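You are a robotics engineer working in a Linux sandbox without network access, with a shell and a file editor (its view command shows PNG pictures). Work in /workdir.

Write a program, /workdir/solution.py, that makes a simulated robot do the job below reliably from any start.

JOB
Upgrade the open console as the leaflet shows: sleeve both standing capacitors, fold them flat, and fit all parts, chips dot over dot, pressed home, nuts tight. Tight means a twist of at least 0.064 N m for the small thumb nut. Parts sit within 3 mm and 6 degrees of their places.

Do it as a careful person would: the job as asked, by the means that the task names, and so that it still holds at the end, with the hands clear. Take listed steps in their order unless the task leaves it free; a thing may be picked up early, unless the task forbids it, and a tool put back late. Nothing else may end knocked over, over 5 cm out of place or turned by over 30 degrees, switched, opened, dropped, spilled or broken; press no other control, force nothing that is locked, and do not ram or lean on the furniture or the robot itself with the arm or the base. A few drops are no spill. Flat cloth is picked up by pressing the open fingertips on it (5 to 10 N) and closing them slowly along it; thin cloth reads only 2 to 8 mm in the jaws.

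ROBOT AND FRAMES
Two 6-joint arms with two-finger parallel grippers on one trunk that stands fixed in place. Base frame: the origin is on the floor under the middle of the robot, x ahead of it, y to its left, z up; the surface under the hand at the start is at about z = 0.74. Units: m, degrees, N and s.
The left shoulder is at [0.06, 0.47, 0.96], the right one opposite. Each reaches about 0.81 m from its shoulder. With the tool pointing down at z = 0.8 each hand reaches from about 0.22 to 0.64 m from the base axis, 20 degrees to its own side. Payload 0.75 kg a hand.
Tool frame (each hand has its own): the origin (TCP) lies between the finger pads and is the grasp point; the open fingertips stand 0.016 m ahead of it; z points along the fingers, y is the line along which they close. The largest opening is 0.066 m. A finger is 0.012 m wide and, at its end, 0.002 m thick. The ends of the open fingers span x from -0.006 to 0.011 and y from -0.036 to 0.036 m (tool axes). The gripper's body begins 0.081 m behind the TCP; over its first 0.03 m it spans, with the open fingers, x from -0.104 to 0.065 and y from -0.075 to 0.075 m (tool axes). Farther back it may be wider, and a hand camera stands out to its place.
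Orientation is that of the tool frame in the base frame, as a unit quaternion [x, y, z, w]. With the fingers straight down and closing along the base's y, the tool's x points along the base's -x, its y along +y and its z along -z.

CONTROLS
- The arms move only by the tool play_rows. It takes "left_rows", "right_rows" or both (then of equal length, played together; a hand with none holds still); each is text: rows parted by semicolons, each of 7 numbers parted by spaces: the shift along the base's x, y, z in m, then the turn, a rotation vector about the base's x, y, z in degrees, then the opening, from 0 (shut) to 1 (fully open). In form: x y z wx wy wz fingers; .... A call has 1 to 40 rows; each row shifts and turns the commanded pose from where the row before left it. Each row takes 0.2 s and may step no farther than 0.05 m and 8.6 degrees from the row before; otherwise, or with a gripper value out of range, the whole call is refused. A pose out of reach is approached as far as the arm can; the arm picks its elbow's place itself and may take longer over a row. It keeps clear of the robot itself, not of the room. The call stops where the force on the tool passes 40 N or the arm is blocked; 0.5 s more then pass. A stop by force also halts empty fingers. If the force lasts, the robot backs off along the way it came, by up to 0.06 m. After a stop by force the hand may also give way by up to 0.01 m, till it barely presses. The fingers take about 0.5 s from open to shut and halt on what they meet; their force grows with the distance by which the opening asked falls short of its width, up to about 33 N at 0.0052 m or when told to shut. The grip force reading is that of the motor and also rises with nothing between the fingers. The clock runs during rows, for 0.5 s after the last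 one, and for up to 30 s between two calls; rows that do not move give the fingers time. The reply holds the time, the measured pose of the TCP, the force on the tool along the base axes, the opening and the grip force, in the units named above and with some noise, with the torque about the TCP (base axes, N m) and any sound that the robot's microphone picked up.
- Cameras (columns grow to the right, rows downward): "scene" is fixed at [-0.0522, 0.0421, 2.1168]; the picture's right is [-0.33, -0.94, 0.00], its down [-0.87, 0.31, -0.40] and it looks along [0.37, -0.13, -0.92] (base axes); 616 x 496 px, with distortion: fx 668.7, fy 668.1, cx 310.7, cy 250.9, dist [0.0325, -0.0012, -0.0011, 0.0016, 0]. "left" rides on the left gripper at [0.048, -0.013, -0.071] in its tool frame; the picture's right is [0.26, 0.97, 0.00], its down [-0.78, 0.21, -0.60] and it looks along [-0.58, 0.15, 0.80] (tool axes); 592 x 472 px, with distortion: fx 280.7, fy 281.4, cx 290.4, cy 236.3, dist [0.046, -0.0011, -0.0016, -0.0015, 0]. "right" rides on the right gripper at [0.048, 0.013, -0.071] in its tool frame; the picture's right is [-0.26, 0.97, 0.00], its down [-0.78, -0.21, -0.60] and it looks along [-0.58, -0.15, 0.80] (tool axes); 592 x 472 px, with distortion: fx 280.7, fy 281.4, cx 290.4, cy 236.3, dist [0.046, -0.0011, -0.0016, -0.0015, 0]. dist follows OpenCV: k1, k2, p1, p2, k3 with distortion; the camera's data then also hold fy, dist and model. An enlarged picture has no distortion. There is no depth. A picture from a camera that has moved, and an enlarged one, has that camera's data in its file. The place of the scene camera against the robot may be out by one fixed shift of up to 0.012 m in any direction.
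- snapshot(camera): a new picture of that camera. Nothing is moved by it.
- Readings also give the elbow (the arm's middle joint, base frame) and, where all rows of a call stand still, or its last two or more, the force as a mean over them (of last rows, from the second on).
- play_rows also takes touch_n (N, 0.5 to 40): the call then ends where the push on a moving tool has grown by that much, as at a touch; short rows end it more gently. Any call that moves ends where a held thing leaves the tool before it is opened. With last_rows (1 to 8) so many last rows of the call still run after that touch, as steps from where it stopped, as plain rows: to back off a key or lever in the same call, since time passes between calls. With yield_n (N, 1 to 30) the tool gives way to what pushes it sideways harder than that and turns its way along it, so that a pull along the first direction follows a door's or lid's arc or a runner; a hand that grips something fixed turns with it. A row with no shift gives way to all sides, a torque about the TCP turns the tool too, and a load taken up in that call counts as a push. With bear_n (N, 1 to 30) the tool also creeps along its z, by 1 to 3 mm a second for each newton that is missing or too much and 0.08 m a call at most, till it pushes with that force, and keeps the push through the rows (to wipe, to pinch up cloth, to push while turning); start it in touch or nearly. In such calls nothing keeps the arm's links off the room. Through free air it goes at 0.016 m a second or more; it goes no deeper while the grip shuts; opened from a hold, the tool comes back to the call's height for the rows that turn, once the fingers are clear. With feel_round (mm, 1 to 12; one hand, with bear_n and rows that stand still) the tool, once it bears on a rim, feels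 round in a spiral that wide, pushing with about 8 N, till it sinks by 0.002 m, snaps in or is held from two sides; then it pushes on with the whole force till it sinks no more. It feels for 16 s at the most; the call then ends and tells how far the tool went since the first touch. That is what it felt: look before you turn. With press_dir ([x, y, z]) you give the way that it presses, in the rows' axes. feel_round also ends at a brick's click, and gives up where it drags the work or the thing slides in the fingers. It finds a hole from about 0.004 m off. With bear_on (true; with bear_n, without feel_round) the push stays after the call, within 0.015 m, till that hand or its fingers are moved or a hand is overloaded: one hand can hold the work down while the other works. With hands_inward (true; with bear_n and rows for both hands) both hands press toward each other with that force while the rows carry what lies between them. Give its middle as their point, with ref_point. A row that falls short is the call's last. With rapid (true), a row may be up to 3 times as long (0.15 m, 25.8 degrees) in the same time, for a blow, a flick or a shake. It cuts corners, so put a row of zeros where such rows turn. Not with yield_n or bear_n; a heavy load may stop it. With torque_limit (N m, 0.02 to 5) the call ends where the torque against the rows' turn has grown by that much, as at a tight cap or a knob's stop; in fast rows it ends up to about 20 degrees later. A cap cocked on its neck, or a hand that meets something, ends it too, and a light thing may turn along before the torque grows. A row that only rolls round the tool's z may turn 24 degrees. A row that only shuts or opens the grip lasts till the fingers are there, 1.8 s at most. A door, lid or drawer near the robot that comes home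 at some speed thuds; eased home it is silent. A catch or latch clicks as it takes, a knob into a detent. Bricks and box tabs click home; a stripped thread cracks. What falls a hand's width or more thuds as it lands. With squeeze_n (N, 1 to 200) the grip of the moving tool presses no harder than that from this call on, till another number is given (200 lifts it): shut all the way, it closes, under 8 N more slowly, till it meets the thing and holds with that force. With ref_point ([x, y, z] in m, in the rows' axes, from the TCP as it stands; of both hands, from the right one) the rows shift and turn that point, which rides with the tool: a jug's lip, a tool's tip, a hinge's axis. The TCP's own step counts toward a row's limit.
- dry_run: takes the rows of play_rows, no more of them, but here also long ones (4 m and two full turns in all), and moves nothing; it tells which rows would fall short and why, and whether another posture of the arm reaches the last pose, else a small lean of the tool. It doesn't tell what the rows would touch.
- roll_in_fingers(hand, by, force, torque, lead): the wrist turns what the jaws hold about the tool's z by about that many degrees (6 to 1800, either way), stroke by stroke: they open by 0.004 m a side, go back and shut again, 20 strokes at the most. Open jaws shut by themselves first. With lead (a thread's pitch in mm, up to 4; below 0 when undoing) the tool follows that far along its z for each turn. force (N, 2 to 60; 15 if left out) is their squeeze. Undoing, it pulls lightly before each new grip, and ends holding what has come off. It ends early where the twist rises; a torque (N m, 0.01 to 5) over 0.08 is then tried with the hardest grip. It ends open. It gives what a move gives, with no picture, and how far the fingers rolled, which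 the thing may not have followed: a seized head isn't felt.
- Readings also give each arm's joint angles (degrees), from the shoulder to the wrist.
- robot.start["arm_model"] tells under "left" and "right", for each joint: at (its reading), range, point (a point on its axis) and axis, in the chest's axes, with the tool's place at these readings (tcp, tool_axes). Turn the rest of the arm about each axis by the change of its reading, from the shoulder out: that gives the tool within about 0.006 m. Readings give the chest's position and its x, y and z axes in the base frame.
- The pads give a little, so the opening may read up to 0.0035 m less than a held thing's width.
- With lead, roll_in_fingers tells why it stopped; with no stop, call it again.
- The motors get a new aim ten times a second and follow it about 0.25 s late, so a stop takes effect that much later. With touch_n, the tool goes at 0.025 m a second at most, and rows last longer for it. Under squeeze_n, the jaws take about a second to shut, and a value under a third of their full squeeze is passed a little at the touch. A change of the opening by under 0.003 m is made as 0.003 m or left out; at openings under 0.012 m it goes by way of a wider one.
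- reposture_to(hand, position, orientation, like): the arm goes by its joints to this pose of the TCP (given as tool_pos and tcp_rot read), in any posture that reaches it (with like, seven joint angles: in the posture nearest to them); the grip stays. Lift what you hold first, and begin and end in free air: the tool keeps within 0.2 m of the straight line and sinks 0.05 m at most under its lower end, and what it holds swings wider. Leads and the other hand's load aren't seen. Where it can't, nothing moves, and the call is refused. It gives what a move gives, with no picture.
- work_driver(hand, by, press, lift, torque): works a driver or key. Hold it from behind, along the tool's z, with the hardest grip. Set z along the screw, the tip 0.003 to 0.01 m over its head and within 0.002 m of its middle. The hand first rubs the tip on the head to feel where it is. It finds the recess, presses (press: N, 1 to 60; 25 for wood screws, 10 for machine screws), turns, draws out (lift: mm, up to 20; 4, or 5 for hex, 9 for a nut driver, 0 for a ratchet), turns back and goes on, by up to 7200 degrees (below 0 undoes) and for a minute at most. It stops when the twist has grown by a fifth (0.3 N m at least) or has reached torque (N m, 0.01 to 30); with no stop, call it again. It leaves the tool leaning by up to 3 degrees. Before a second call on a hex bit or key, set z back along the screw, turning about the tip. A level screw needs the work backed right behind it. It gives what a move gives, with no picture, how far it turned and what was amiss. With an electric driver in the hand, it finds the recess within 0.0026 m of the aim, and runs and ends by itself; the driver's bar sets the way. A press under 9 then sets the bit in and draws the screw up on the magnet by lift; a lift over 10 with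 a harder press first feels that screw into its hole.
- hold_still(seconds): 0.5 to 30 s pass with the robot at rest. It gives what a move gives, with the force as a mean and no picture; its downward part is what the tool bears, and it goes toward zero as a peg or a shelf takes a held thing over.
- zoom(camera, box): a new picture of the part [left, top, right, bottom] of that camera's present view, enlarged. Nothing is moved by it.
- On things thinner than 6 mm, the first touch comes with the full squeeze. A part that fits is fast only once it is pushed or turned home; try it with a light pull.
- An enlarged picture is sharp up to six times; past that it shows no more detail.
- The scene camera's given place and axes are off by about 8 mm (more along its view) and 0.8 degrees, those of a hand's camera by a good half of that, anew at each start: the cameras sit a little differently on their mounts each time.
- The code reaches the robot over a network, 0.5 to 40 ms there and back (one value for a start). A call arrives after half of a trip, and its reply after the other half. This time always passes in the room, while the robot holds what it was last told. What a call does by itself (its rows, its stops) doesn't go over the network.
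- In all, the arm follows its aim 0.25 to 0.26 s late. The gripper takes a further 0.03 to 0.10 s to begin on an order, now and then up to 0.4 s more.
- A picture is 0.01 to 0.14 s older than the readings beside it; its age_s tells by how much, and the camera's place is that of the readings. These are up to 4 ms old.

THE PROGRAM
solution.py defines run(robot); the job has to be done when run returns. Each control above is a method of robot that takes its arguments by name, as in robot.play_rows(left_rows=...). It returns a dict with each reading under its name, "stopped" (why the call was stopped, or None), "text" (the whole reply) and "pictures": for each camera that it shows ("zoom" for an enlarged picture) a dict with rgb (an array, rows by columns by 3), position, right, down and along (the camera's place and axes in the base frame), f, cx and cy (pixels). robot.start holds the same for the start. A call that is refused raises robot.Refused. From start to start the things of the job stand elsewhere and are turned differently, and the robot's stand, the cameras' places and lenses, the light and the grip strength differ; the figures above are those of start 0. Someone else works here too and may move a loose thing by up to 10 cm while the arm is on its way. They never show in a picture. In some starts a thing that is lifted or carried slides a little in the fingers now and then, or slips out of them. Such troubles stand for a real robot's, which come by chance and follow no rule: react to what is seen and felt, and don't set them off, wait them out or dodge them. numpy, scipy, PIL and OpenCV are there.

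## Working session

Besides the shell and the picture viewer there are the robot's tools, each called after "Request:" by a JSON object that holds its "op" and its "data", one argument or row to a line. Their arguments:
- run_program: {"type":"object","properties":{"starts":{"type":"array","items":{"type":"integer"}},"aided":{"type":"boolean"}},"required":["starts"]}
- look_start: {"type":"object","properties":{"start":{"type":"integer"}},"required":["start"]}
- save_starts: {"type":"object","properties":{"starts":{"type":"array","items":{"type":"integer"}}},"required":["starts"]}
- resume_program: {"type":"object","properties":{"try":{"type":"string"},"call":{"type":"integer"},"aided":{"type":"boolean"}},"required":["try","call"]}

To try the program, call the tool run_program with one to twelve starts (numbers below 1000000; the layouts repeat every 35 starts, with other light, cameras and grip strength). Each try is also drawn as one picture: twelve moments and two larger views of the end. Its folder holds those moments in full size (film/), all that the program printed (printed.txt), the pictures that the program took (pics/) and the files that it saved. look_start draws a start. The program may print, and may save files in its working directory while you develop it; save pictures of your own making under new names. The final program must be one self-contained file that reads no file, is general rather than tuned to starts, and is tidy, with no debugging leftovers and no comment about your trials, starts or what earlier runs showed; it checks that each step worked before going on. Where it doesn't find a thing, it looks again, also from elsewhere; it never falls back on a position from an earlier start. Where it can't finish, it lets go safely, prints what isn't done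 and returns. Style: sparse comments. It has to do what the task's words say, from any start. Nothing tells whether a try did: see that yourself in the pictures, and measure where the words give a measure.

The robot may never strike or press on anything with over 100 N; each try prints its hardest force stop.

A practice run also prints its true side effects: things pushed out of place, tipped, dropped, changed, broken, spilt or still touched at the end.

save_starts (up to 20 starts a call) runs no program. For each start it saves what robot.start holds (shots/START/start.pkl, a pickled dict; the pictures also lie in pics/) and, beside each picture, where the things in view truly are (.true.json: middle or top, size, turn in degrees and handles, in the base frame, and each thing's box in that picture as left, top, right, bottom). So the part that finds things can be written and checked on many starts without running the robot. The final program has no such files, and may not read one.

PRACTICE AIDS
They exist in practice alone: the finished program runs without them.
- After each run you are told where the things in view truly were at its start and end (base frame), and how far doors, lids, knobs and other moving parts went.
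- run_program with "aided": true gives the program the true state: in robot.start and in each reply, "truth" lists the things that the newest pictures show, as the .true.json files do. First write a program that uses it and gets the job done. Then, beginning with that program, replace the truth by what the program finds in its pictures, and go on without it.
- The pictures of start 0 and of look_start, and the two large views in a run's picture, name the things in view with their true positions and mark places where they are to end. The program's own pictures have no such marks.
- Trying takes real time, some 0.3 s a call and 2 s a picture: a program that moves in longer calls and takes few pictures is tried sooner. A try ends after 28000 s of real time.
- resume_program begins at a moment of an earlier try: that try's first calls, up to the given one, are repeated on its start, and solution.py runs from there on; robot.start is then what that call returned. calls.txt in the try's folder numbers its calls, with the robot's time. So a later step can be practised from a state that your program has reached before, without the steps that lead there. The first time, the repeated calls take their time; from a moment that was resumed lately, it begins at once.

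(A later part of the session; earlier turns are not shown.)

View /tmp/m.png

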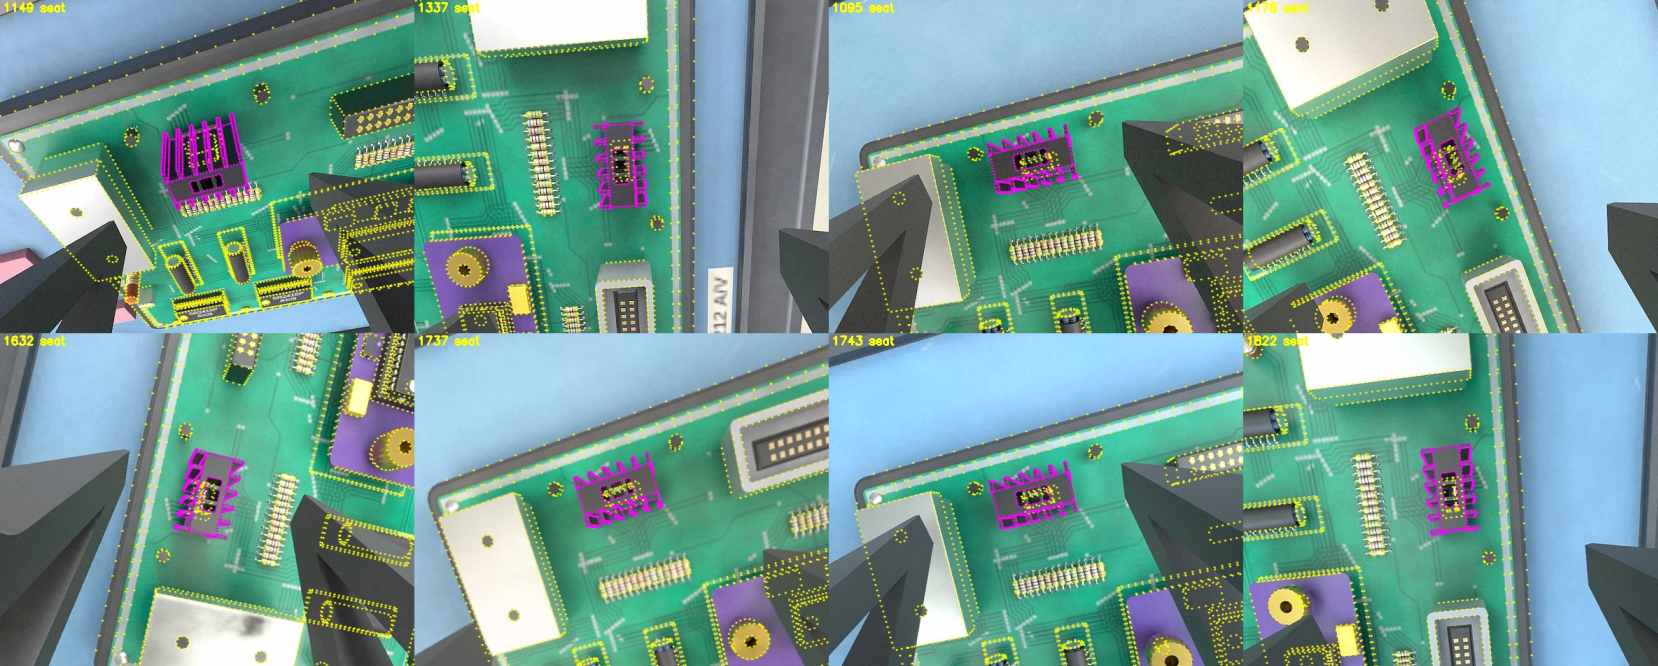

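```bash
cd /workdir; cp -r src old/src_012; sed -n 100,103p src/g_paint.py; sed -n 1,60p src/b_shape.py; grep -h "confirm spacer.*True" runs/012_start*/log.txt | sed 's/  */ /g' | cut -c1-220; cat dev/t16.py; cat dev/aid.py | head -60
```

```text
        colour = np.log([red / green, blue / green, (red + green + blue) / 3])
        strange, dim, light, weight = np.ones(ground.shape, np.float32), np.zeros(ground.shape, np.float32), 0 * colour, 1e-9
        near = np.ones((2 * int(1.7 / self.grain) + 1,) * 2, np.uint8)
        for k, (nominal, shade, trust) in enumerate(GROUNDS.values()):
from a_base import *


# ---------------------------------------------------------------- shapes and pictures

def corners(lo, hi):
    return np.array([[x, y, z] for x in (lo[0], hi[0]) for y in (lo[1], hi[1]) for z in (lo[2], hi[2])], float)


def lattice(lo, hi, step):
    """Points on the faces of a box."""
    axes = [np.linspace(a, b, int(np.ceil((b - a) / step)) + 1) for a, b in zip(lo, hi)]
    P = np.stack(np.meshgrid(*axes), -1).reshape(-1, 3)
    return P[np.any((P <= np.array(lo) + 1e-6) | (P >= np.array(hi) - 1e-6), 1)]


class Piece:
    """A box or a cylinder; with no thickness along its axis, a marking on a face.

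    tone is +1 where it is brighter than what lies round it, -1 where darker and 0 where either.
    """

    def __init__(self, lo, hi, tone=0, paint=None, axis=2, round_=False, facing=1, weight=1.0, corner=0.0):
        self.lo, self.hi = np.array(lo, float), np.array(hi, float)
        self.tone, self.paint, self.axis, self.round = tone, paint, axis, round_
        self.facing, self.weight, self.corner = facing, weight, corner
        self.flat, self.middle = self.hi[axis] - self.lo[axis] < 1e-6, (self.lo + self.hi) / 2
        self.points = corners(self.lo, self.hi)
        if round_:
            square = (self.points - self.middle) * np.where(np.arange(3) != axis, 0.5 ** 0.5, 1)
            self.points = np.concatenate([square @ rot(np.eye(3)[axis], k * 22.5 * DEG) for k in range(4)]) + self.middle

    def skin(self):
        P = lattice(self.lo, self.hi, 3) - self.middle
        if self.round:
            across = np.arange(3) != self.axis
            P[:, across] *= np.minimum((self.hi - self.middle)[across] / (norm(P[:, across])[:, None] + 1e-9), 1)
        return P + self.middle

    def placed(self, M, weight):
        """A copy, moved by a pose that keeps its sides about parallel to the axes."""
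        R = np.round(M[:3, :3])
        middle, half = apply(M, self.middle), np.abs(R) @ (self.hi - self.lo) / 2
        axis = int(np.argmax(np.abs(R[:, self.axis])))
        return Piece(middle - half, middle + half, self.tone, self.paint, axis, self.round,
                     self.facing * int(R[axis, self.axis]), self.weight * weight, self.corner)


def box(x, y, z, *args, **kw):
    spans = [s if np.ndim(s) else (-s / 2, s / 2) for s in (x, y, z)]
    return Piece([s[0] for s in spans], [s[1] for s in spans], *args, **kw)


def span(middle, size):
    return middle - size / 2, middle + size / 2


def rod(a, b, diameter, ends, *args, axis=2, **kw):
    spans = [span(a, diameter), span(b, diameter)]
    spans.insert(axis, ends if np.ndim(ends) else (ends, ends))
[1004 1650s] confirm spacer 0.82 [-0.23 0.07 -0.47 0.04 0.84 0.02] own 142.48 0.86 [('spacer', 236), ('thumb nut', 54)] True
[567 941s] confirm spacer 0.9 [-0.71 0.24 -0.16 0.18 -0.55 -0.02] own 228.03 1.29 [('spacer', 377), ('spacer', 42)] True
[573 963s] confirm spacer 0.92 [-0.3 -0. -0.13 -0.44 0.21 5.97] own 226.94 1.28 [('spacer', 378), ('spacer', 379), ('spacer', 62)] True
[622 1040s] confirm spacer 0.96 [-0.3 0.33 -0.28 -0.14 0.18 -0.01] own 205.93 1.68 [('spacer', 326), ('spacer', 43)] True
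from sv import *
from aid import *
import time
T=pickle.load(open('/workdir/tmp/trays.pkl','rb'));GT=pickle.load(open('/workdir/tmp/gt.pkl','rb'))
def bench_of(run):
    V,st,D=survey(run);b=offline(int(run.split('start')[1])%35);b.loose=[];b.console=st['console'];b.tray=T[run];b.mat=b.tray@(shift(-14,14,0) if run.endswith('86') else np.eye(4))
    pts=[apply(st['tray'],[x,side*y,0]) for side in(-1,1) for row,y in enumerate((75,225,375)) for x in(-140,0,140)[::1-2*(row%2)]]
    return b,V,pts
if __name__=='__main__':
  crops=[]
  for s in sys.argv[1:]:
    run=f'011_start{s}';b,V,pts=bench_of(run);t=time.time();land=b.terrain();fits=[];ts=0
    for v,p in zip(V,pts):
        t1=time.time();S=Sight(b,v,p);ts+=time.time()-t1
        for f in S.parts(KINDS,p,82,land): f.view=v;fits.append(f)
    got=share_out(fits,[k for k,_ in STEPS]);print(run,len(fits),'fits',len(got),'got',round(ts,1),round(time.time()-t,1),'s')
    for f in got:
        c=apply(f.pose,f.kind.middle);g=min([g for g in GT[run] if g[0]==f.kind.name],key=lambda g:norm(g[1]-c),default=None)
        tilt=angle(f.pose[:3,2],EZ)/DEG
        rival=max([o for o in fits if o.kind is not f.kind and overlap(o,f)>.35],key=lambda o:o.worth,default=None)
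        bad=g is None or norm(g[1]-c)>4 or (abs(tilt-g[2])>12 and f.kind not in(SLEEVE,GUIDE,SPACER)) or f.likeness<.85 or (rival and rival.worth>f.worth)
        if bad:
            print('  ',f.kind.name,f'w{f.worth:.0f} l{f.likeness:.2f} e{f.score:.2f} tilt {tilt:.0f}',(c-g[1],g[2]) if g else None,(rival.kind.name,round(rival.worth)) if rival else '')
            im=draw(f.view,f.kind.shape,f.pose,scale=2);u=(f.view.project(c)*2).astype(int);im=np.pad(im,((110,110),(110,110),(0,0)))[u[1]:u[1]+220,u[0]:u[0]+220].copy()
            cv2.putText(im,f'{s} {f.kind.name[:8]}',(3,14),0,.5,(0,0,255),1);crops.append(im)
    for g in GT[run]:
        if not any(f.kind.name==g[0] and norm(apply(f.pose,f.kind.middle)-g[1])<10 for f in got):
            near=sorted([f for f in fits if norm(apply(f.pose,f.kind.middle)-g[1])<15],key=lambda f:-f.worth)
            print('   MISSED',g[0],apply(inv(b.tray),g[1]),g[2],[(f.kind.name[:4],round(f.worth),round(float(f.likeness),2),round(float(f.in_view),1)) for f in near[:2]+[f for f in near if f.kind.name==g[0]][:1]])
            v=V[np.argmin([norm(p-g[1]) for p in pts])];im=cv2.resize(v.rgb[...,::-1],None,fx=1.5,fy=1.5);u=(v.project(g[1])*1.5).astype(int).clip(0,np.array(im.shape[1::-1]))
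            im=np.pad(im,((110,110),(110,110),(0,0)))[u[1]:u[1]+220,u[0]:u[0]+220].copy();cv2.putText(im,f'MISS {s} {g[0][:8]}',(3,14),0,.5,(255,0,255),1);crops.append(im)
  crops+=[crops[0]*0]*(-len(crops)%8)
  cv2.imwrite(f'/workdir/tmp/det{sys.argv[1]}.jpg',np.vstack([np.hstack(crops[i:i+8]) for i in range(0,len(crops),8)]))
import sys; sys.path[:0]=['/workdir/dev','/workdir/src']
from h_plan import *
import json,pickle
NAMES={'shrink sleeve':SLEEVE,'boot chip':BOOT,'static memory chip':MEMORY,'nylon spacer':SPACER,'upgrade card':CARD,'small thumb nut':NUT,'graphics chip':GRAPHICS,'modulator lid':LID,'heat sink':SINK,'jack block':JACK,'cartridge guide':GUIDE}
def guesses(t):
    k=NAMES[t['name']];c=np.array(t['centre'])*1000;tl=t['tilt']*DEG
    Rs=[rot(EZ,t['yaw']*DEG)] if tl==0 else [rot(EZ,(t['yaw']+d)*DEG)@rot(ax,s*tl) for d in(0,90,180,270) for ax in(EX,EY) for s in(-1,1)]
    return [pose(R,c-R@k.middle) for R in Rs]
def offline(s,drag=(0,0)):
    class R: start=pickle.load(open(f'/workdir/shots/{s}/start.pkl','rb'))
    b=Eyes(R);T={}
    for c in('scene','left','right'):
        for t in json.load(open(f'/workdir/shots/{s}/pics/000_{c}.true.json'))['things']: T[t['name'],tuple(t['centre'])]=t
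    for t in T.values():
        if t['name'] in NAMES:
            k=NAMES[t['name']];G=guesses(t)
            if k is JACK and t['tilt']: G=[M for M in G if (M[2,0]>.9 if t['tilt']==90 else M[2,0]<-.3)] or G
            elif t['tilt']==90 and k is not SLEEVE: G=[M for M in G if abs(M[2,1])>.9]
            b.loose.append(Part(k,G[0]));b.loose[-1].t=t
            if k is LID: b.tray=shift(*(np.array(t['centre'][:2])*1000-[65,295]),FLOOR)
        elif 'console' in t['name']: b.console=pose(rot(EZ,t['yaw']*DEG),np.r_[np.array(t['centre'][:2])*1000+drag,FLOOR])
    b.surveyed=True;b.mat=b.tray
    return b
```

```bash
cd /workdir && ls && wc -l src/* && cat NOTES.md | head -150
```

```text
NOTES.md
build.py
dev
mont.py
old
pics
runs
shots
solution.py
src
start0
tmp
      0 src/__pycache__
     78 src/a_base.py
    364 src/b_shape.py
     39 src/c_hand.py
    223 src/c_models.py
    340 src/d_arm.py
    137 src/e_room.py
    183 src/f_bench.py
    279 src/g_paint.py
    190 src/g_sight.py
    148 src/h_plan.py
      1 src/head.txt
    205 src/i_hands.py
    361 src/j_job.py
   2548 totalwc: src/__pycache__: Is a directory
```

```bash
cd /workdir && cat src/i_hands.py src/j_job.py
```

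```text
from h_plan import *


# ---------------------------------------------------------------- picking and placing

def about_tips(M):
    return shift(TIP_MIDDLE) @ M @ shift(-TIP_MIDDLE)


SLIDES = [about_tips(pose(rot(EY, turn * DEG), (x, 0, z))) for turn in (-20, -10, 0, 10, 20) for x in (-3, 0, 3) for z in (-3, 0, 3, 6)]


def leans(part):
    ups = np.array([(rest @ like)[2, :3] for rest in part.kind.rests for like in part.kind.likes])
    return part.kind in (CARD, JACK) or angle(ups, part.pose[2, :3]).min() > 4 * DEG


def descend(arm, M, rises, tolerance=0.7):
    """Comes down to M by way of the given heights, trimming the aim at each; returns the last miss."""
    for rise in rises:
        goal = shift(0, 0, rise) @ M
        for _ in range(3):
            arm.line(goal, learn=0.0)
            miss = arm.tips - apply(goal, TIP_MIDDLE)
            spy.log('descend', rise, miss)  #dev
            if norm(miss[:2]) < tolerance + 0.12 * max(rise, 0) or rise < 2:
                break
        if rise > 2:
            arm.correct(0.55, rest=0)
    return miss


def feel_in(arm, tool_at, start, rest, sways=2):
    """Lowers the tool till it bears, and feels round if that is above rest; tool_at gives its pose for a height."""
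    def height():
        return arm.tips[2] - apply(tool_at(0), TIP_MIDDLE)[2]

    descend(arm, tool_at(start - 2.5), (2.5,), 0.2)
    aim, pushed, tries = start, 0.0, 0
    while height() > rest - 4 and aim > rest - 12:
        before = height()
        if pushed < 3.8:
            step = 2 if before > start - 8 or before < rest + 4 or pushed else 4
            aim -= step
            arm.line(tool_at(aim), learn=None if pushed or before < rest + 3 else 0.0)
            fall = before - height()
            pushed = 0.0 if fall > 0.6 * step and (not pushed or fall > 2) else max(pushed + step - fall, 0)
            spy.log('feel', aim, arm.tips - apply(tool_at(0), TIP_MIDDLE), pushed, arm.force[2])  #dev
        elif before < rest + 1.4 or tries == sways:
            break
        else:
            tries += 1
            arm.correct(1.0, height=0)
            arm.sway(1 + tries)
            pushed = max(pushed - before + height(), 0)
            spy.log('sway', tries, aim, arm.tips - apply(tool_at(0), TIP_MIDDLE))  #dev
    return height()


def see_held(arm, view):
    """Measures how the load sits in the fingers, also where it has slid."""
    shape, matcher = arm.load.kind.shape, Matcher(view, 0.35 * view.f / 90)

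    def fitted(held, anchor, loose):
        prior = carried(stiffness((loose, 0.3, 0.8 * loose), (1, 4 * loose, 1.5)), shift(-TIP_MIDDLE) @ anchor)
        M = matcher.match(shape, arm.tool @ held, 2, False)[1]
        return fit_edges(shape, view, M, 0.8 * view.f / 90, prior, arm.tool @ anchor)

    if arm.gap < 2.5:
        raise Trouble(f'the {arm.load.kind.name} has slipped out')
    fit = fitted(arm.held, arm.taken, 1)
    if fit.score < 0.8:
        slid = max((S @ arm.held for S in SLIDES), key=lambda held: matcher.match(shape, arm.tool @ held, 2, False)[0])
        other = fitted(slid, slid, 2)
        if other.score > max(fit.score + 0.08, 0.4):
            spy.log('slid', fit.score, other.score, untwist(shift(-TIP_MIDDLE) @ inv(arm.tool) @ other.pose @ inv(arm.taken) @ shift(TIP_MIDDLE)) / [1, 1, 1, DEG, DEG, DEG])  #dev
            fit, arm.taken = other, inv(arm.tool) @ other.pose
    spy.log('held', fit.score, fit.seen, untwist(shift(-TIP_MIDDLE) @ inv(arm.tool) @ fit.pose @ inv(arm.taken) @ shift(TIP_MIDDLE)) / [1, 1, 1, DEG, DEG, DEG], arm.gap)  #dev
    if fit.score > 0.35:
        arm.held = inv(arm.tool) @ fit.pose
    return fit


class Hands(Eyes):
    """Takes loose parts up and puts them down; doubted is a part that has to be looked at again."""

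    def __init__(self, robot):
        super().__init__(robot)
        self.barred, self.doubted = [], None

    def confirm(self, arm, part):
        """Makes sure from close by that a part lies as it is thought to."""
        kind, point, tilt = part.kind, self.ground(part.middle), 4 if leans(part) else 1.2
        view = arm.look_at(part.middle, 2 * kind.radius + 44)
        fit = track(kind.shape, view, part.pose, 9, about_middle(kind, part.pose, (6, 6, 1.2), (tilt, tilt, 4)), (-6, 0, 6), grain=0.4)
        sight = Sight(self, view, point)
        own = sight.judge(kind, fit.pose)
        rivals = [p for p in sight.parts(self.kinds(), point, 12, self.terrain(bare=True)) if overlap(p, own) > 0.3]
        beaten = any(p.worth > 1.15 * own.worth + 20 for p in rivals) or dot_shows(view, kind, fit.pose) is False
        spy.log('confirm', kind.name, fit.score, untwist(inv(part.pose) @ fit.pose) / [1, 1, 1, DEG, DEG, DEG], 'own', own.worth, own.likeness, [(p.kind.name, round(p.worth)) for p in rivals], beaten); spy.show(view, 'confirm', (kind.shape, fit.pose))  #dev
        if (own.likeness < 0.1 and fit.score < 0.62) or (beaten and part.studied < 2):
            raise Trouble(f'the {kind.name} does not lie as it seemed to')
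        part.pose = fit.pose

    def pick(self, part, move):
        arm, kind = move.arm, part.kind
        self.clear_for(arm)
        self.doubted, part.pose = part, part.pose @ move.like
        arm.opening = min(move.width + 26, JAWS)
        travel(arm, arm.solve(shift(0, 0, 30) @ part.pose @ move.hold), self.terrain())
        self.confirm(arm, part)
        rise = np.clip(part.top + 7 - apply(part.pose @ move.hold, TIP_MIDDLE)[2], 9, 24)
        arm.line(shift(0, 0, rise) @ part.pose @ move.hold)
        view = arm.look_at(part.middle, 2 * kind.radius + 10)
        fit = track(kind.shape, view, part.pose, 3, about_middle(kind, part.pose, (2, 2, 0.8), (1, 1, 2)), grain=0.4)
        spy.log('refit', kind.name, fit.score, untwist(inv(part.pose) @ fit.pose) / [1, 1, 1, DEG, DEG, DEG]); spy.show(view, 'refit', (kind.shape, fit.pose))  #dev
        if fit.score < 0.2 and part.studied < 2:
            raise Trouble(f'the {kind.name} has gone')
        part.pose, arm.opening = fit.pose, move.openings[0]
        grasp = part.pose @ move.hold
        self.barred.append((arm.side, grasp))
        room = self.terrain([part]).tip_room(grasp[None], arm.opening)[0]
        depth = -max(room, 0) - 1.5 if room < 1.3 else 0
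        miss = descend(arm, grasp, (rise - 3, 3, depth), 0.25 * (arm.opening - move.width))
        if miss[2] > 1.2 - depth:
            arm.line(shift(0, 0, depth - min(miss[2], 3)) @ grasp, learn=None)
        spy.log('at grasp', room, arm.tips - apply(grasp, TIP_MIDDLE))  #dev
        held = inv(arm.tool) @ part.pose
        middle, across = apply(held, kind.middle), held[:3, move.axis] * np.sign(held[1, move.axis])
        arm.held = arm.taken = shift(middle * [1, 0, 1]) @ pose(swing(across, EY)) @ shift(-middle) @ held
        arm.grip(0, kind.squeeze, 5)
        spy.log('gripped', arm.gap, move.width, arm.reply[arm.side + '_gripper_force'])  #dev
        if abs(arm.gap - move.width + 0.4) > 2.6:
            if arm.gap < 1.5 and sum(apart(tool, grasp)[0] < 30 for _, tool in self.barred) > 1:
                self.phantoms.append(part)
            arm.grip(move.openings[0])
            raise Trouble(f'the {kind.name} was not caught')
        arm.load, self.doubted = part, None
        self.forget(part)
        arm.rise(28)

    def hover(self, arm, M):
        """Carries the load to a pose in the air and sees how it sits in the fingers."""
        kind = arm.load.kind
        travel(arm, arm.solve(M @ inv(arm.held)), self.terrain(), apply(arm.held, lattice(kind.outer.min(0), kind.outer.max(0), 12)))
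        view = arm.look_at(apply(arm.tool @ arm.held, kind.middle), 2 * kind.radius + 16)
        fit = see_held(arm, view)
        spy.show(view, 'held', (kind.shape, fit.pose))  #dev
        return fit

    def let_go(self, arm, opening):
        part, arm.load = arm.load, None
        part.pose, self.doubted = arm.tool @ arm.held, part
        arm.relax()
        arm.grip(opening, rest=4)
        arm.rise(np.clip(part.top + 14 - arm.tips[2], 18, 36))
        arm.grip(opening + 22)
        return part

    def set_down(self, arm, target, opening):
        self.hover(arm, shift(0, 0, 24) @ target)
        descend(arm, target @ inv(arm.held), (10, 3, -1.5), 2)
        part = self.let_go(arm, opening)
        sure = part.kind not in CHIPS or part.dotted
        laid = Part(part.kind, shift((part.middle - apply(target, part.kind.middle)) * [1, 1, 0]) @ target, part.worth, 0.6 if sure else 0.3)
        laid.dotted, self.doubted = part.dotted, None
        self.clues = [c for c in self.clues if overlap(c, laid) < 0.2] + [laid]
        self.sort_clues()

    def move_aside(self, part):
        move = plan(self, part, None, self.barred)
        self.pick(part, move)
        self.set_down(move.arm, move.target, move.openings[1])

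    def hand_at(self, point, across, tilts=range(-32, 33, 8), gap=0.0):
        """The arm and the pose that best bring the fingertips to a point, closing along a level line."""
        R = np.array([rot(np.cross(across, EZ), tilt * DEG) @ rot(across, lean * DEG) @ np.c_[np.cross(EZ, y), y, -EZ]
                      for y in (across, -across) for tilt in tilts for lean in range(-40, 41, 8)])
        tools, land = poses(R, point - R @ TIP_MIDDLE), self.terrain()
        costs = np.array([hand_cost(arm, tools, land, gap, lean_cost=1.5) + 0.1 * effort(np.nan_to_num(arm.solve(tools)), arm.goal)
                          for arm in self.arms])
        if not np.isfinite(costs.min()):
            raise Trouble('out of reach')
        side, k = np.unravel_index(np.argmin(costs), costs.shape)
        self.clear_for(self.arms[side])
        return self.arms[side], tools[k]

    def recover(self):
        """Brings the hands up and empty after a mishap, and looks at what it may have changed."""
        jolted = any(arm.adrift for arm in self.arms)
        for arm in self.arms:
            if arm.load and arm.gap < 2.5:
                self.doubted, arm.load = Part(arm.load.kind, arm.tool @ arm.held), None
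                self.sort_clues()
            if self.terrain().tip_room(arm.tool[None], arm.gap, True)[0] < 24 + 20 * bool(arm.load):
                arm.opening = 0 if arm.load else arm.gap + 4
                arm.relax()
                arm.rise(36)
            if arm.load:
                self.set_down(arm, place_for_load(self, arm), arm.gap + 8)
        if jolted:
            self.check_console()
        part, self.doubted = self.doubted, None
        if part:
            self.recheck(part)
from i_hands import *


# ---------------------------------------------------------------- the job

# Heights over its seat: where a part first meets the console, where it stops unforced, and below which it is in.
ENTRIES = {SLEEVE: (30, 0, 12), SPACER: (19, 0, 9), CARD: (9, 1, 3.2), NUT: (6, 4, 5.4), LID: (9, 1, 4.5), SINK: (17, 0, 6),
           JACK: (7, 1, 3.5), GUIDE: (15, 0, 7), **dict.fromkeys(CHIPS, (4, 1, 3.1))}
SNAPPING = (*CHIPS, CARD, LID, JACK)
RESTS_ON = {CARD: SPACER, NUT: CARD, GRAPHICS: CARD}
STROKE, NUT_RUN, TIGHT = 150 * DEG, 1300 * DEG, 0.15


class Job(Hands):
    def __init__(self, robot):
        super().__init__(robot)
        self.seated, self.troubled, self.searches, self.console_goal = {}, False, 0, None

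    def locate(self, kind):
        """The likeliest loose part of a kind; if there is none, searches once more and returns None."""
        for _ in range(8):
            part = max((p for p in self.loose if p.kind is kind), key=lambda p: p.likeness, default=None)
            if part is None:
                break
            unsure = kind in CHIPS and part.pose[2, 2] > 0.7 and not part.dotted
            if part.studied > 1 or (part.likeness > (0.55, 0.3)[part.studied] and not unsure):
                return part
            self.study(part)
        self.searches += 1
        card = next((p for p in self.loose if p.kind is CARD), None)
        if self.searches > 7:
            raise Hopeless(f'no {kind.name} was found')
        if self.searches == 2 and card:
            place = card.middle
            self.move_aside(card)
            self.scan([place], 220, 70)
        else:
            self.phantoms = self.phantoms if self.searches < 5 else []
            self.search(kind, self.searches - 1 - bool(card and self.searches > 2))

    def see_both(self, arm, seat):
        """Measures the load and the console in one picture; returns the load's shift from its seat."""
        kind = arm.load.kind
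        middle = apply(seat, kind.middle)
        view = arm.look_at(apply(self.console, middle), 130)
        held = see_held(arm, view)
        board = self.see_console(view, [(kind.shape, held.pose)], middle)
        spy.show(view, 'both', (self.board(), board.pose if board else self.console), (kind.shape, held.pose))  #dev
        if board is None:
            arm.adrift = True
            raise Trouble('the console is not where it was')
        return apply(inv(self.console) @ arm.tool @ arm.held, kind.middle) - middle

    def offer(self, arm, seat, aside):
        """Lines the load up over its seat and lowers it in; returns the height at which it stays."""
        kind = arm.load.kind
        entry, rest, inside = ENTRIES[kind]

        def tool_at(height):
            return self.console @ shift(*aside, height) @ seat @ inv(arm.held)

        if self.hover(arm, self.console @ shift(0, 0, entry + 16) @ seat).score < 0.25:
            raise Trouble(f'the {kind.name} has turned in the fingers')
        for height in (entry + 9, entry + 5):
            self.see_both(arm, seat)
            if self.terrain().tip_room(tool_at(rest)[None], arm.gap)[0] < -2.5:
                raise Trouble(f'the {kind.name} has slid too far')
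            arm.line(tool_at(height))
        left = feel_in(arm, tool_at, entry + 2.5, rest)
        spy.log('left', kind.name, left)  #dev
        if kind is NUT and left < inside + 0.5:
            arm.relax()
            arm.roll(arm.solve(shift(0, 0, -2) @ arm.tool), STROKE)
            arm.relax()
            arm.rise(5)
        elif left > inside or kind in SNAPPING:
            return left
        off = self.see_both(arm, seat)
        spy.log('seen at', off)  #dev
        return off[2] if norm(off[:2]) < 2.5 else entry

    def place(self, n):
        """Brings a part to the seat of step n, or at least a move nearer to it."""
        kind, at = STEPS[n]
        part = self.locate(kind)
        if part is None:
            return
        move = plan(self, part, None if kind in CHIPS and not part.dotted and part.studied < 3 else self.console @ shift(at), self.barred)
        arm, seat = move.arm, inv(self.console) @ move.target
        self.pick(part, move)
        if not move.final:
            return self.set_down(arm, move.target, move.openings[1])
        if kind is NUT:
            q = arm.solve(move.target @ NUT.likes @ inv(arm.held))
            seat = seat @ NUT.likes[np.argmin(np.where(arm.reaches(q), np.abs(q[:, 5] + 0.85 * STROKE), 9))]
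        entry, _, inside = ENTRIES[kind]
        arm.heard = []
        for attempt in range(5):
            left = self.offer(arm, seat, self.random.normal(0, 0.5, 2) * (attempt > 1))
            if left < inside or (kind in SNAPPING and 'snap' in arm.heard):
                break
            arm.relax()
            arm.rise(max(entry + 12 - left, 8))
        else:
            raise Trouble(f'the {kind.name} does not go in')
        part.seat, self.seated[n] = shift(at), part
        self.fitted.append(part)
        try:
            if kind in SNAPPING:
                arm.grip(0, 200)
                part.fast = press(arm, (10, 18, 24))
        finally:
            self.let_go(arm, move.openings[1])
            self.doubted, part.pose = None, self.console @ part.seat
        if not part.fast and kind is not NUT:
            part.fast = self.in_place(n, arm) and kind not in SNAPPING

    def in_place(self, n, arm=None):
        """Tells whether the part of step n is in its seat; if not, it counts as loose again."""
        part = self.seated[n]
        kind, middle = part.kind, apply(part.seat, part.kind.middle)
        self.fitted.remove(part)
        try:
            for attempt in range(3):
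                point, size = apply(self.console, middle), kind.radius + 100
                view = arm.look_at(point, size) if arm and not attempt else self.look_down(point, 170, size, whim=0.25 * attempt)
                if view is None:
                    continue
                self.see_console(view, [(kind.shape, self.console @ part.seat)], middle)
                M = self.console @ part.seat
                fit = track(kind.shape, view, shift(0, 0, 2 * (kind is NUT)) @ M, 4, about_middle(kind, M, (3, 3, 1.2), 2), grain=0.4)
                off = apply(fit.pose, kind.middle) - apply(M, kind.middle)
                spy.log('in place', kind.name, fit.score, off, apart(fit.pose, M)[1] / DEG); spy.show(view, 'seat', (self.board(), self.console), (kind.shape, fit.pose))  #dev
                if fit.score > 0.45 and norm(off[:2]) < 2.2 and off[2] < (5 if kind in (NUT, SLEEVE) else 2.8):
                    return True
        finally:
            self.fitted.append(part)
        self.fitted.remove(self.seated.pop(n))
        self.recheck(Part(kind, self.console @ part.seat))
        return False

    def press_top(self, n):
        """Presses a part home with the shut fingertips."""
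        part = self.seated[n]
        spot = apply(part.seat, [0, 0, part.kind.outer[:, 2].max()])
        arm, M = self.hand_at(apply(self.console, spot) + EZ, self.console[:3, int(part.kind in (LID, JACK))])
        R = M[:3, :3]
        tip = TIP_MIDDLE + 4.5 * np.clip(-R[2, 0] / 0.06, -1, 1) * EX

        def tool_at(height):
            return pose(R, apply(self.console, spot + height * EZ) - R @ tip)

        arm.opening, arm.heard = 34, []
        travel(arm, arm.solve(tool_at(24)), self.terrain())
        self.see_console(arm.look_at(apply(self.console, spot), 120), near=spot)
        arm.grip(0, 200)
        descend(arm, tool_at(0), (10,), 1)
        feel_in(arm, tool_at, 5, 0, 0)
        part.fast, part.presses = press(arm, (12, 20, 27 + 3 * min(part.presses, 1))), part.presses + 1
        arm.relax()
        arm.rise(24)
        arm.grip(45)
        part.fast = part.fast or (self.in_place(n, arm) and part.presses > 2)

    def tighten(self, n):
        """Runs a nut down its stud stroke by stroke, at last slowly and with the hardest grip."""
        nut = self.seated[n]
        foot = nut.seat[:3, 3]
        arm, M = self.hand_at(apply(self.console, foot + 5 * EZ), self.console[:3, 0])
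        R = arm.tool_at(np.r_[arm.solve(M)[:5], -STROKE])[:3, :3]

        def tool_at(height):
            return pose(R, apply(self.console, foot + height * EZ) - R @ [1, 0, TIP])

        arm.opening = 26
        travel(arm, arm.solve(tool_at(28)), self.terrain())
        self.see_console(arm.look_at(apply(self.console, foot), 110), near=foot)
        descend(arm, tool_at(5), (14,))
        try:
            while not nut.fast:
                slowly = nut.turned > NUT_RUN
                descend(arm, tool_at(5), (3, 0))
                arm.grip(0, 200 if slowly else 15, 4)
                spy.log('stroke', nut.turned / DEG, apply(inv(self.console) @ arm.tool, [0, 0, TIP]) - foot, arm.gap)  #dev
                if abs(arm.gap - 13) > 2.2 or nut.turned > 3 * NUT_RUN:
                    break
                q = arm.solve(tool_at(5))
                for to in np.linspace(-STROKE, STROKE, 26)[1:] if slowly else [STROKE]:
                    arm.roll(q, to, rest=3 if slowly else 1)
                    if slowly and arm.twist() > TIGHT and arm.twist(True) > TIGHT - 0.02:
                        nut.fast = True
                        break
                nut.turned += 2 * STROKE
                if not nut.fast:
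                    arm.grip(26)
                    arm.roll(arm.solve(tool_at(8)), -STROKE)
                    arm.correct(0.6)
                    view = arm.look_at(apply(self.console, foot), 100)
                    self.see_console(view, near=foot)
                    spy.show(view, 'nut', (self.board(), self.console))  #dev
        finally:
            arm.grip(24, rest=3)
        arm.relax()
        arm.rise(26)
        if not nut.fast and self.in_place(n, arm):
            nut.turned = min(nut.turned, 2 * NUT_RUN)

    def fit(self, n):
        if n not in self.seated:
            self.place(n)
        elif STEPS[n][0] is NUT:
            self.tighten(n)
        elif STEPS[n][0] in SNAPPING:
            self.press_top(n)
        else:
            part = self.seated[n]
            part.fast = self.in_place(n)
        return self.done(n)

    def fold(self, k):
        """Pushes a sleeved capacitor over along its arc with the shut fingers."""
        sleeve = self.seated[k]

        def pivot(degrees):
            return pose(rot(EX, degrees * DEG), (*CAPACITORS[k], CAP_PIVOT))

        def tool_at(degrees, clear):
            return pose(R, apply(self.console @ pivot(degrees), [0, 4.3 + clear, 18]) - R @ TIP_MIDDLE)

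        middle = apply(pivot(45), [0, 5, 18])
        arm, M = self.hand_at(apply(self.console, middle), self.console[:3, 1])
        R, arm.opening = M[:3, :3], 30
        travel(arm, arm.solve(shift(0, 0, 30) @ tool_at(0, 13)), self.terrain())
        self.see_console(arm.look_at(apply(self.console, middle), 130), near=middle)
        arm.opening = 0
        descend(arm, tool_at(0, 13), (14, 0), 1.5)
        arm.through(arm.solve(np.array([tool_at(a, 2 - a / 45) for a in range(0, 91, 6)])), learn=None)
        arm.line(tool_at(90, -5), learn=None)
        spy.log('folded', arm.tips - apply(tool_at(90, 0), TIP_MIDDLE), arm.force, arm.heard)  #dev
        arm.line(tool_at(90, 34), learn=None)
        self.folded[k], sleeve.seat = True, pivot(90) @ shift(0, 0, 2)
        arm.grip(50)
        view = arm.look_at(apply(self.console, middle), 110)
        self.see_console(view, near=middle)
        fits = [track(SLEEVE.shape, view, self.console @ pivot(a) @ shift(0, 0, 2), 1.5, stiffness((1, 1, 2.5), 1), grain=0.4) for a in (90, 75, 60, 40, 20, 0)]
        spy.log('fold', np.array([f.score for f in fits]), untwist(inv(self.console @ sleeve.seat) @ fits[0].pose)); spy.show(view, 'fold', (self.board(), self.console), (SLEEVE.shape, fits[0].pose))  #dev
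        if fits[0].score < max(0.4, *[f.score - 0.03 for f in fits]):
            self.folded[k], sleeve.seat = False, pivot(0) @ shift(0, 0, 2)
        self.set_console(self.console, middle)
        return self.folded[k]

    def farthest_seat(self, M):
        shoulders = np.array([arm.chain.shoulder for arm in self.arms])
        return max(norm((apply(M, at) - shoulders)[:, :2]).min() + 65 * (kind is NUT) for kind, at in STEPS)

    def draw_console(self):
        """Draws the console a little nearer by its video socket where a seat is at the end of the arms' reach."""
        if self.farthest_seat(self.console) < 680:
            return True
        if self.console_goal is None:
            steps = [shift(x, y, 0) for x in range(-32, 1, 2) for y in range(-24, 25, 2) if np.hypot(x, y) < 34.5]
            self.console_goal = min(steps, key=lambda S: max(self.farthest_seat(S @ self.console), 672) + 0.05 * norm(S[:3, 3])) @ self.console
        way = (self.console_goal - self.console)[:3, 3] * [1, 1, 0]
        if norm(way) < 5:
            return True
        for part in self.loose:
            if np.any(np.all(np.abs(apply(inv(self.console_goal) @ part.pose, part.kind.skin)[:, :2]) < [140, 96], 1)):
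                self.move_aside(part)
                return False
        spot = np.array([25, -4, PCB + 1])
        arm, M = self.hand_at(apply(self.console, spot), self.console[:3, 1], (0,), 30)
        arm.opening = 30
        travel(arm, arm.solve(shift(0, 0, 30) @ M), self.terrain())
        self.see_console(arm.look_at(apply(self.console, spot), 130), near=spot)
        M = shift(apply(self.console, spot) - apply(M, TIP_MIDDLE)) @ M
        descend(arm, M, (12, 4, -1))
        try:
            arm.grip(0, 200, 4)
            spy.log('drag', way, arm.gap, arm.tips - apply(M, TIP_MIDDLE))  #dev
            if abs(arm.gap - 19) < 3:
                arm.line(shift(way) @ M, 4, learn=None)
                spy.log('dragged', arm.tips - apply(M, TIP_MIDDLE), arm.force)  #dev
                arm.relax()
                self.set_console(shift((arm.tips - apply(M, TIP_MIDDLE)) * [1, 1, 0]) @ self.console)
        finally:
            arm.grip(30, rest=3)
        arm.rise(34)
        if self.see_console(arm.look_at(apply(self.console, spot), 130)) is None:
            self.check_console()
        return False

    def persist(self, step, *args, attempts=18):
        """Repeats a step till it tells that it is done."""
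        self.barred, self.searches = [], 0
        for _ in range(attempts):
            try:
                if self.troubled:
                    self.recover()
                self.troubled = False
                if step(*args):
                    return True
            except Exception as trouble:
                spy.log('TROUBLE', trouble) if isinstance(trouble, Trouble) else spy.crash()  #dev
                if not isinstance(trouble, Trouble) and _ > 2: self.troubled = True; break  #dev
                self.troubled = True
                if isinstance(trouble, Hopeless):
                    break
        return False

    def done(self, n):
        return n in self.seated and self.seated[n].fast

    def work(self):
        self.prepare()
        self.survey()
        self.persist(self.draw_console, attempts=8)
        for n, (kind, _) in enumerate(STEPS):
            if all(self.done(m) for m, (other, _) in enumerate(STEPS) if other is RESTS_ON.get(kind)):
                self.persist(self.fit, n)
                spy.log('STEP', n, kind.name, self.done(n))  #dev
            for k in (0, 1) if n == 1 else ():
                if self.done(k):
                    self.persist(self.fold, k, attempts=4)
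        for n, (kind, _) in enumerate(STEPS):
            if kind in (SINK, GUIDE) and self.done(n):
                self.seated[n].fast = False
                self.persist(self.fit, n)

    def withdraw(self):
        for arm in self.arms:
            self.park(arm)
        return True

    def left_to_do(self):
        return ([f'fit the {kind.name}' for n, (kind, _) in enumerate(STEPS) if not self.done(n)]
                + ['fold a capacitor' for folded in self.folded if not folded])


def press(arm, forces):
    """Pushes down ever harder till something snaps home."""
    arm.relax()
    for force in forces:
        if 'snap' not in arm.heard:
            arm.push([[0, 0, -force]], rest=3)
            spy.log('press', force, arm.tips - apply(arm.tool_at(arm.goal), TIP_MIDDLE), arm.force, arm.heard)  #dev
    return 'snap' in arm.heard


def run(robot):
    robot = spy.start(robot)  #dev
    job = Job(robot)
    try:
        job.work()
    except Exception as error:
        print('Stopped:', error)
        spy.crash()  #dev
        job.troubled = True
    job.persist(job.withdraw, attempts=4)
    undone = job.left_to_do()
    print('Not done: ' + ', '.join(undone) if undone else 'The console is upgraded.')
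    spy.log('END', undone, spy.cpu())  #dev
```

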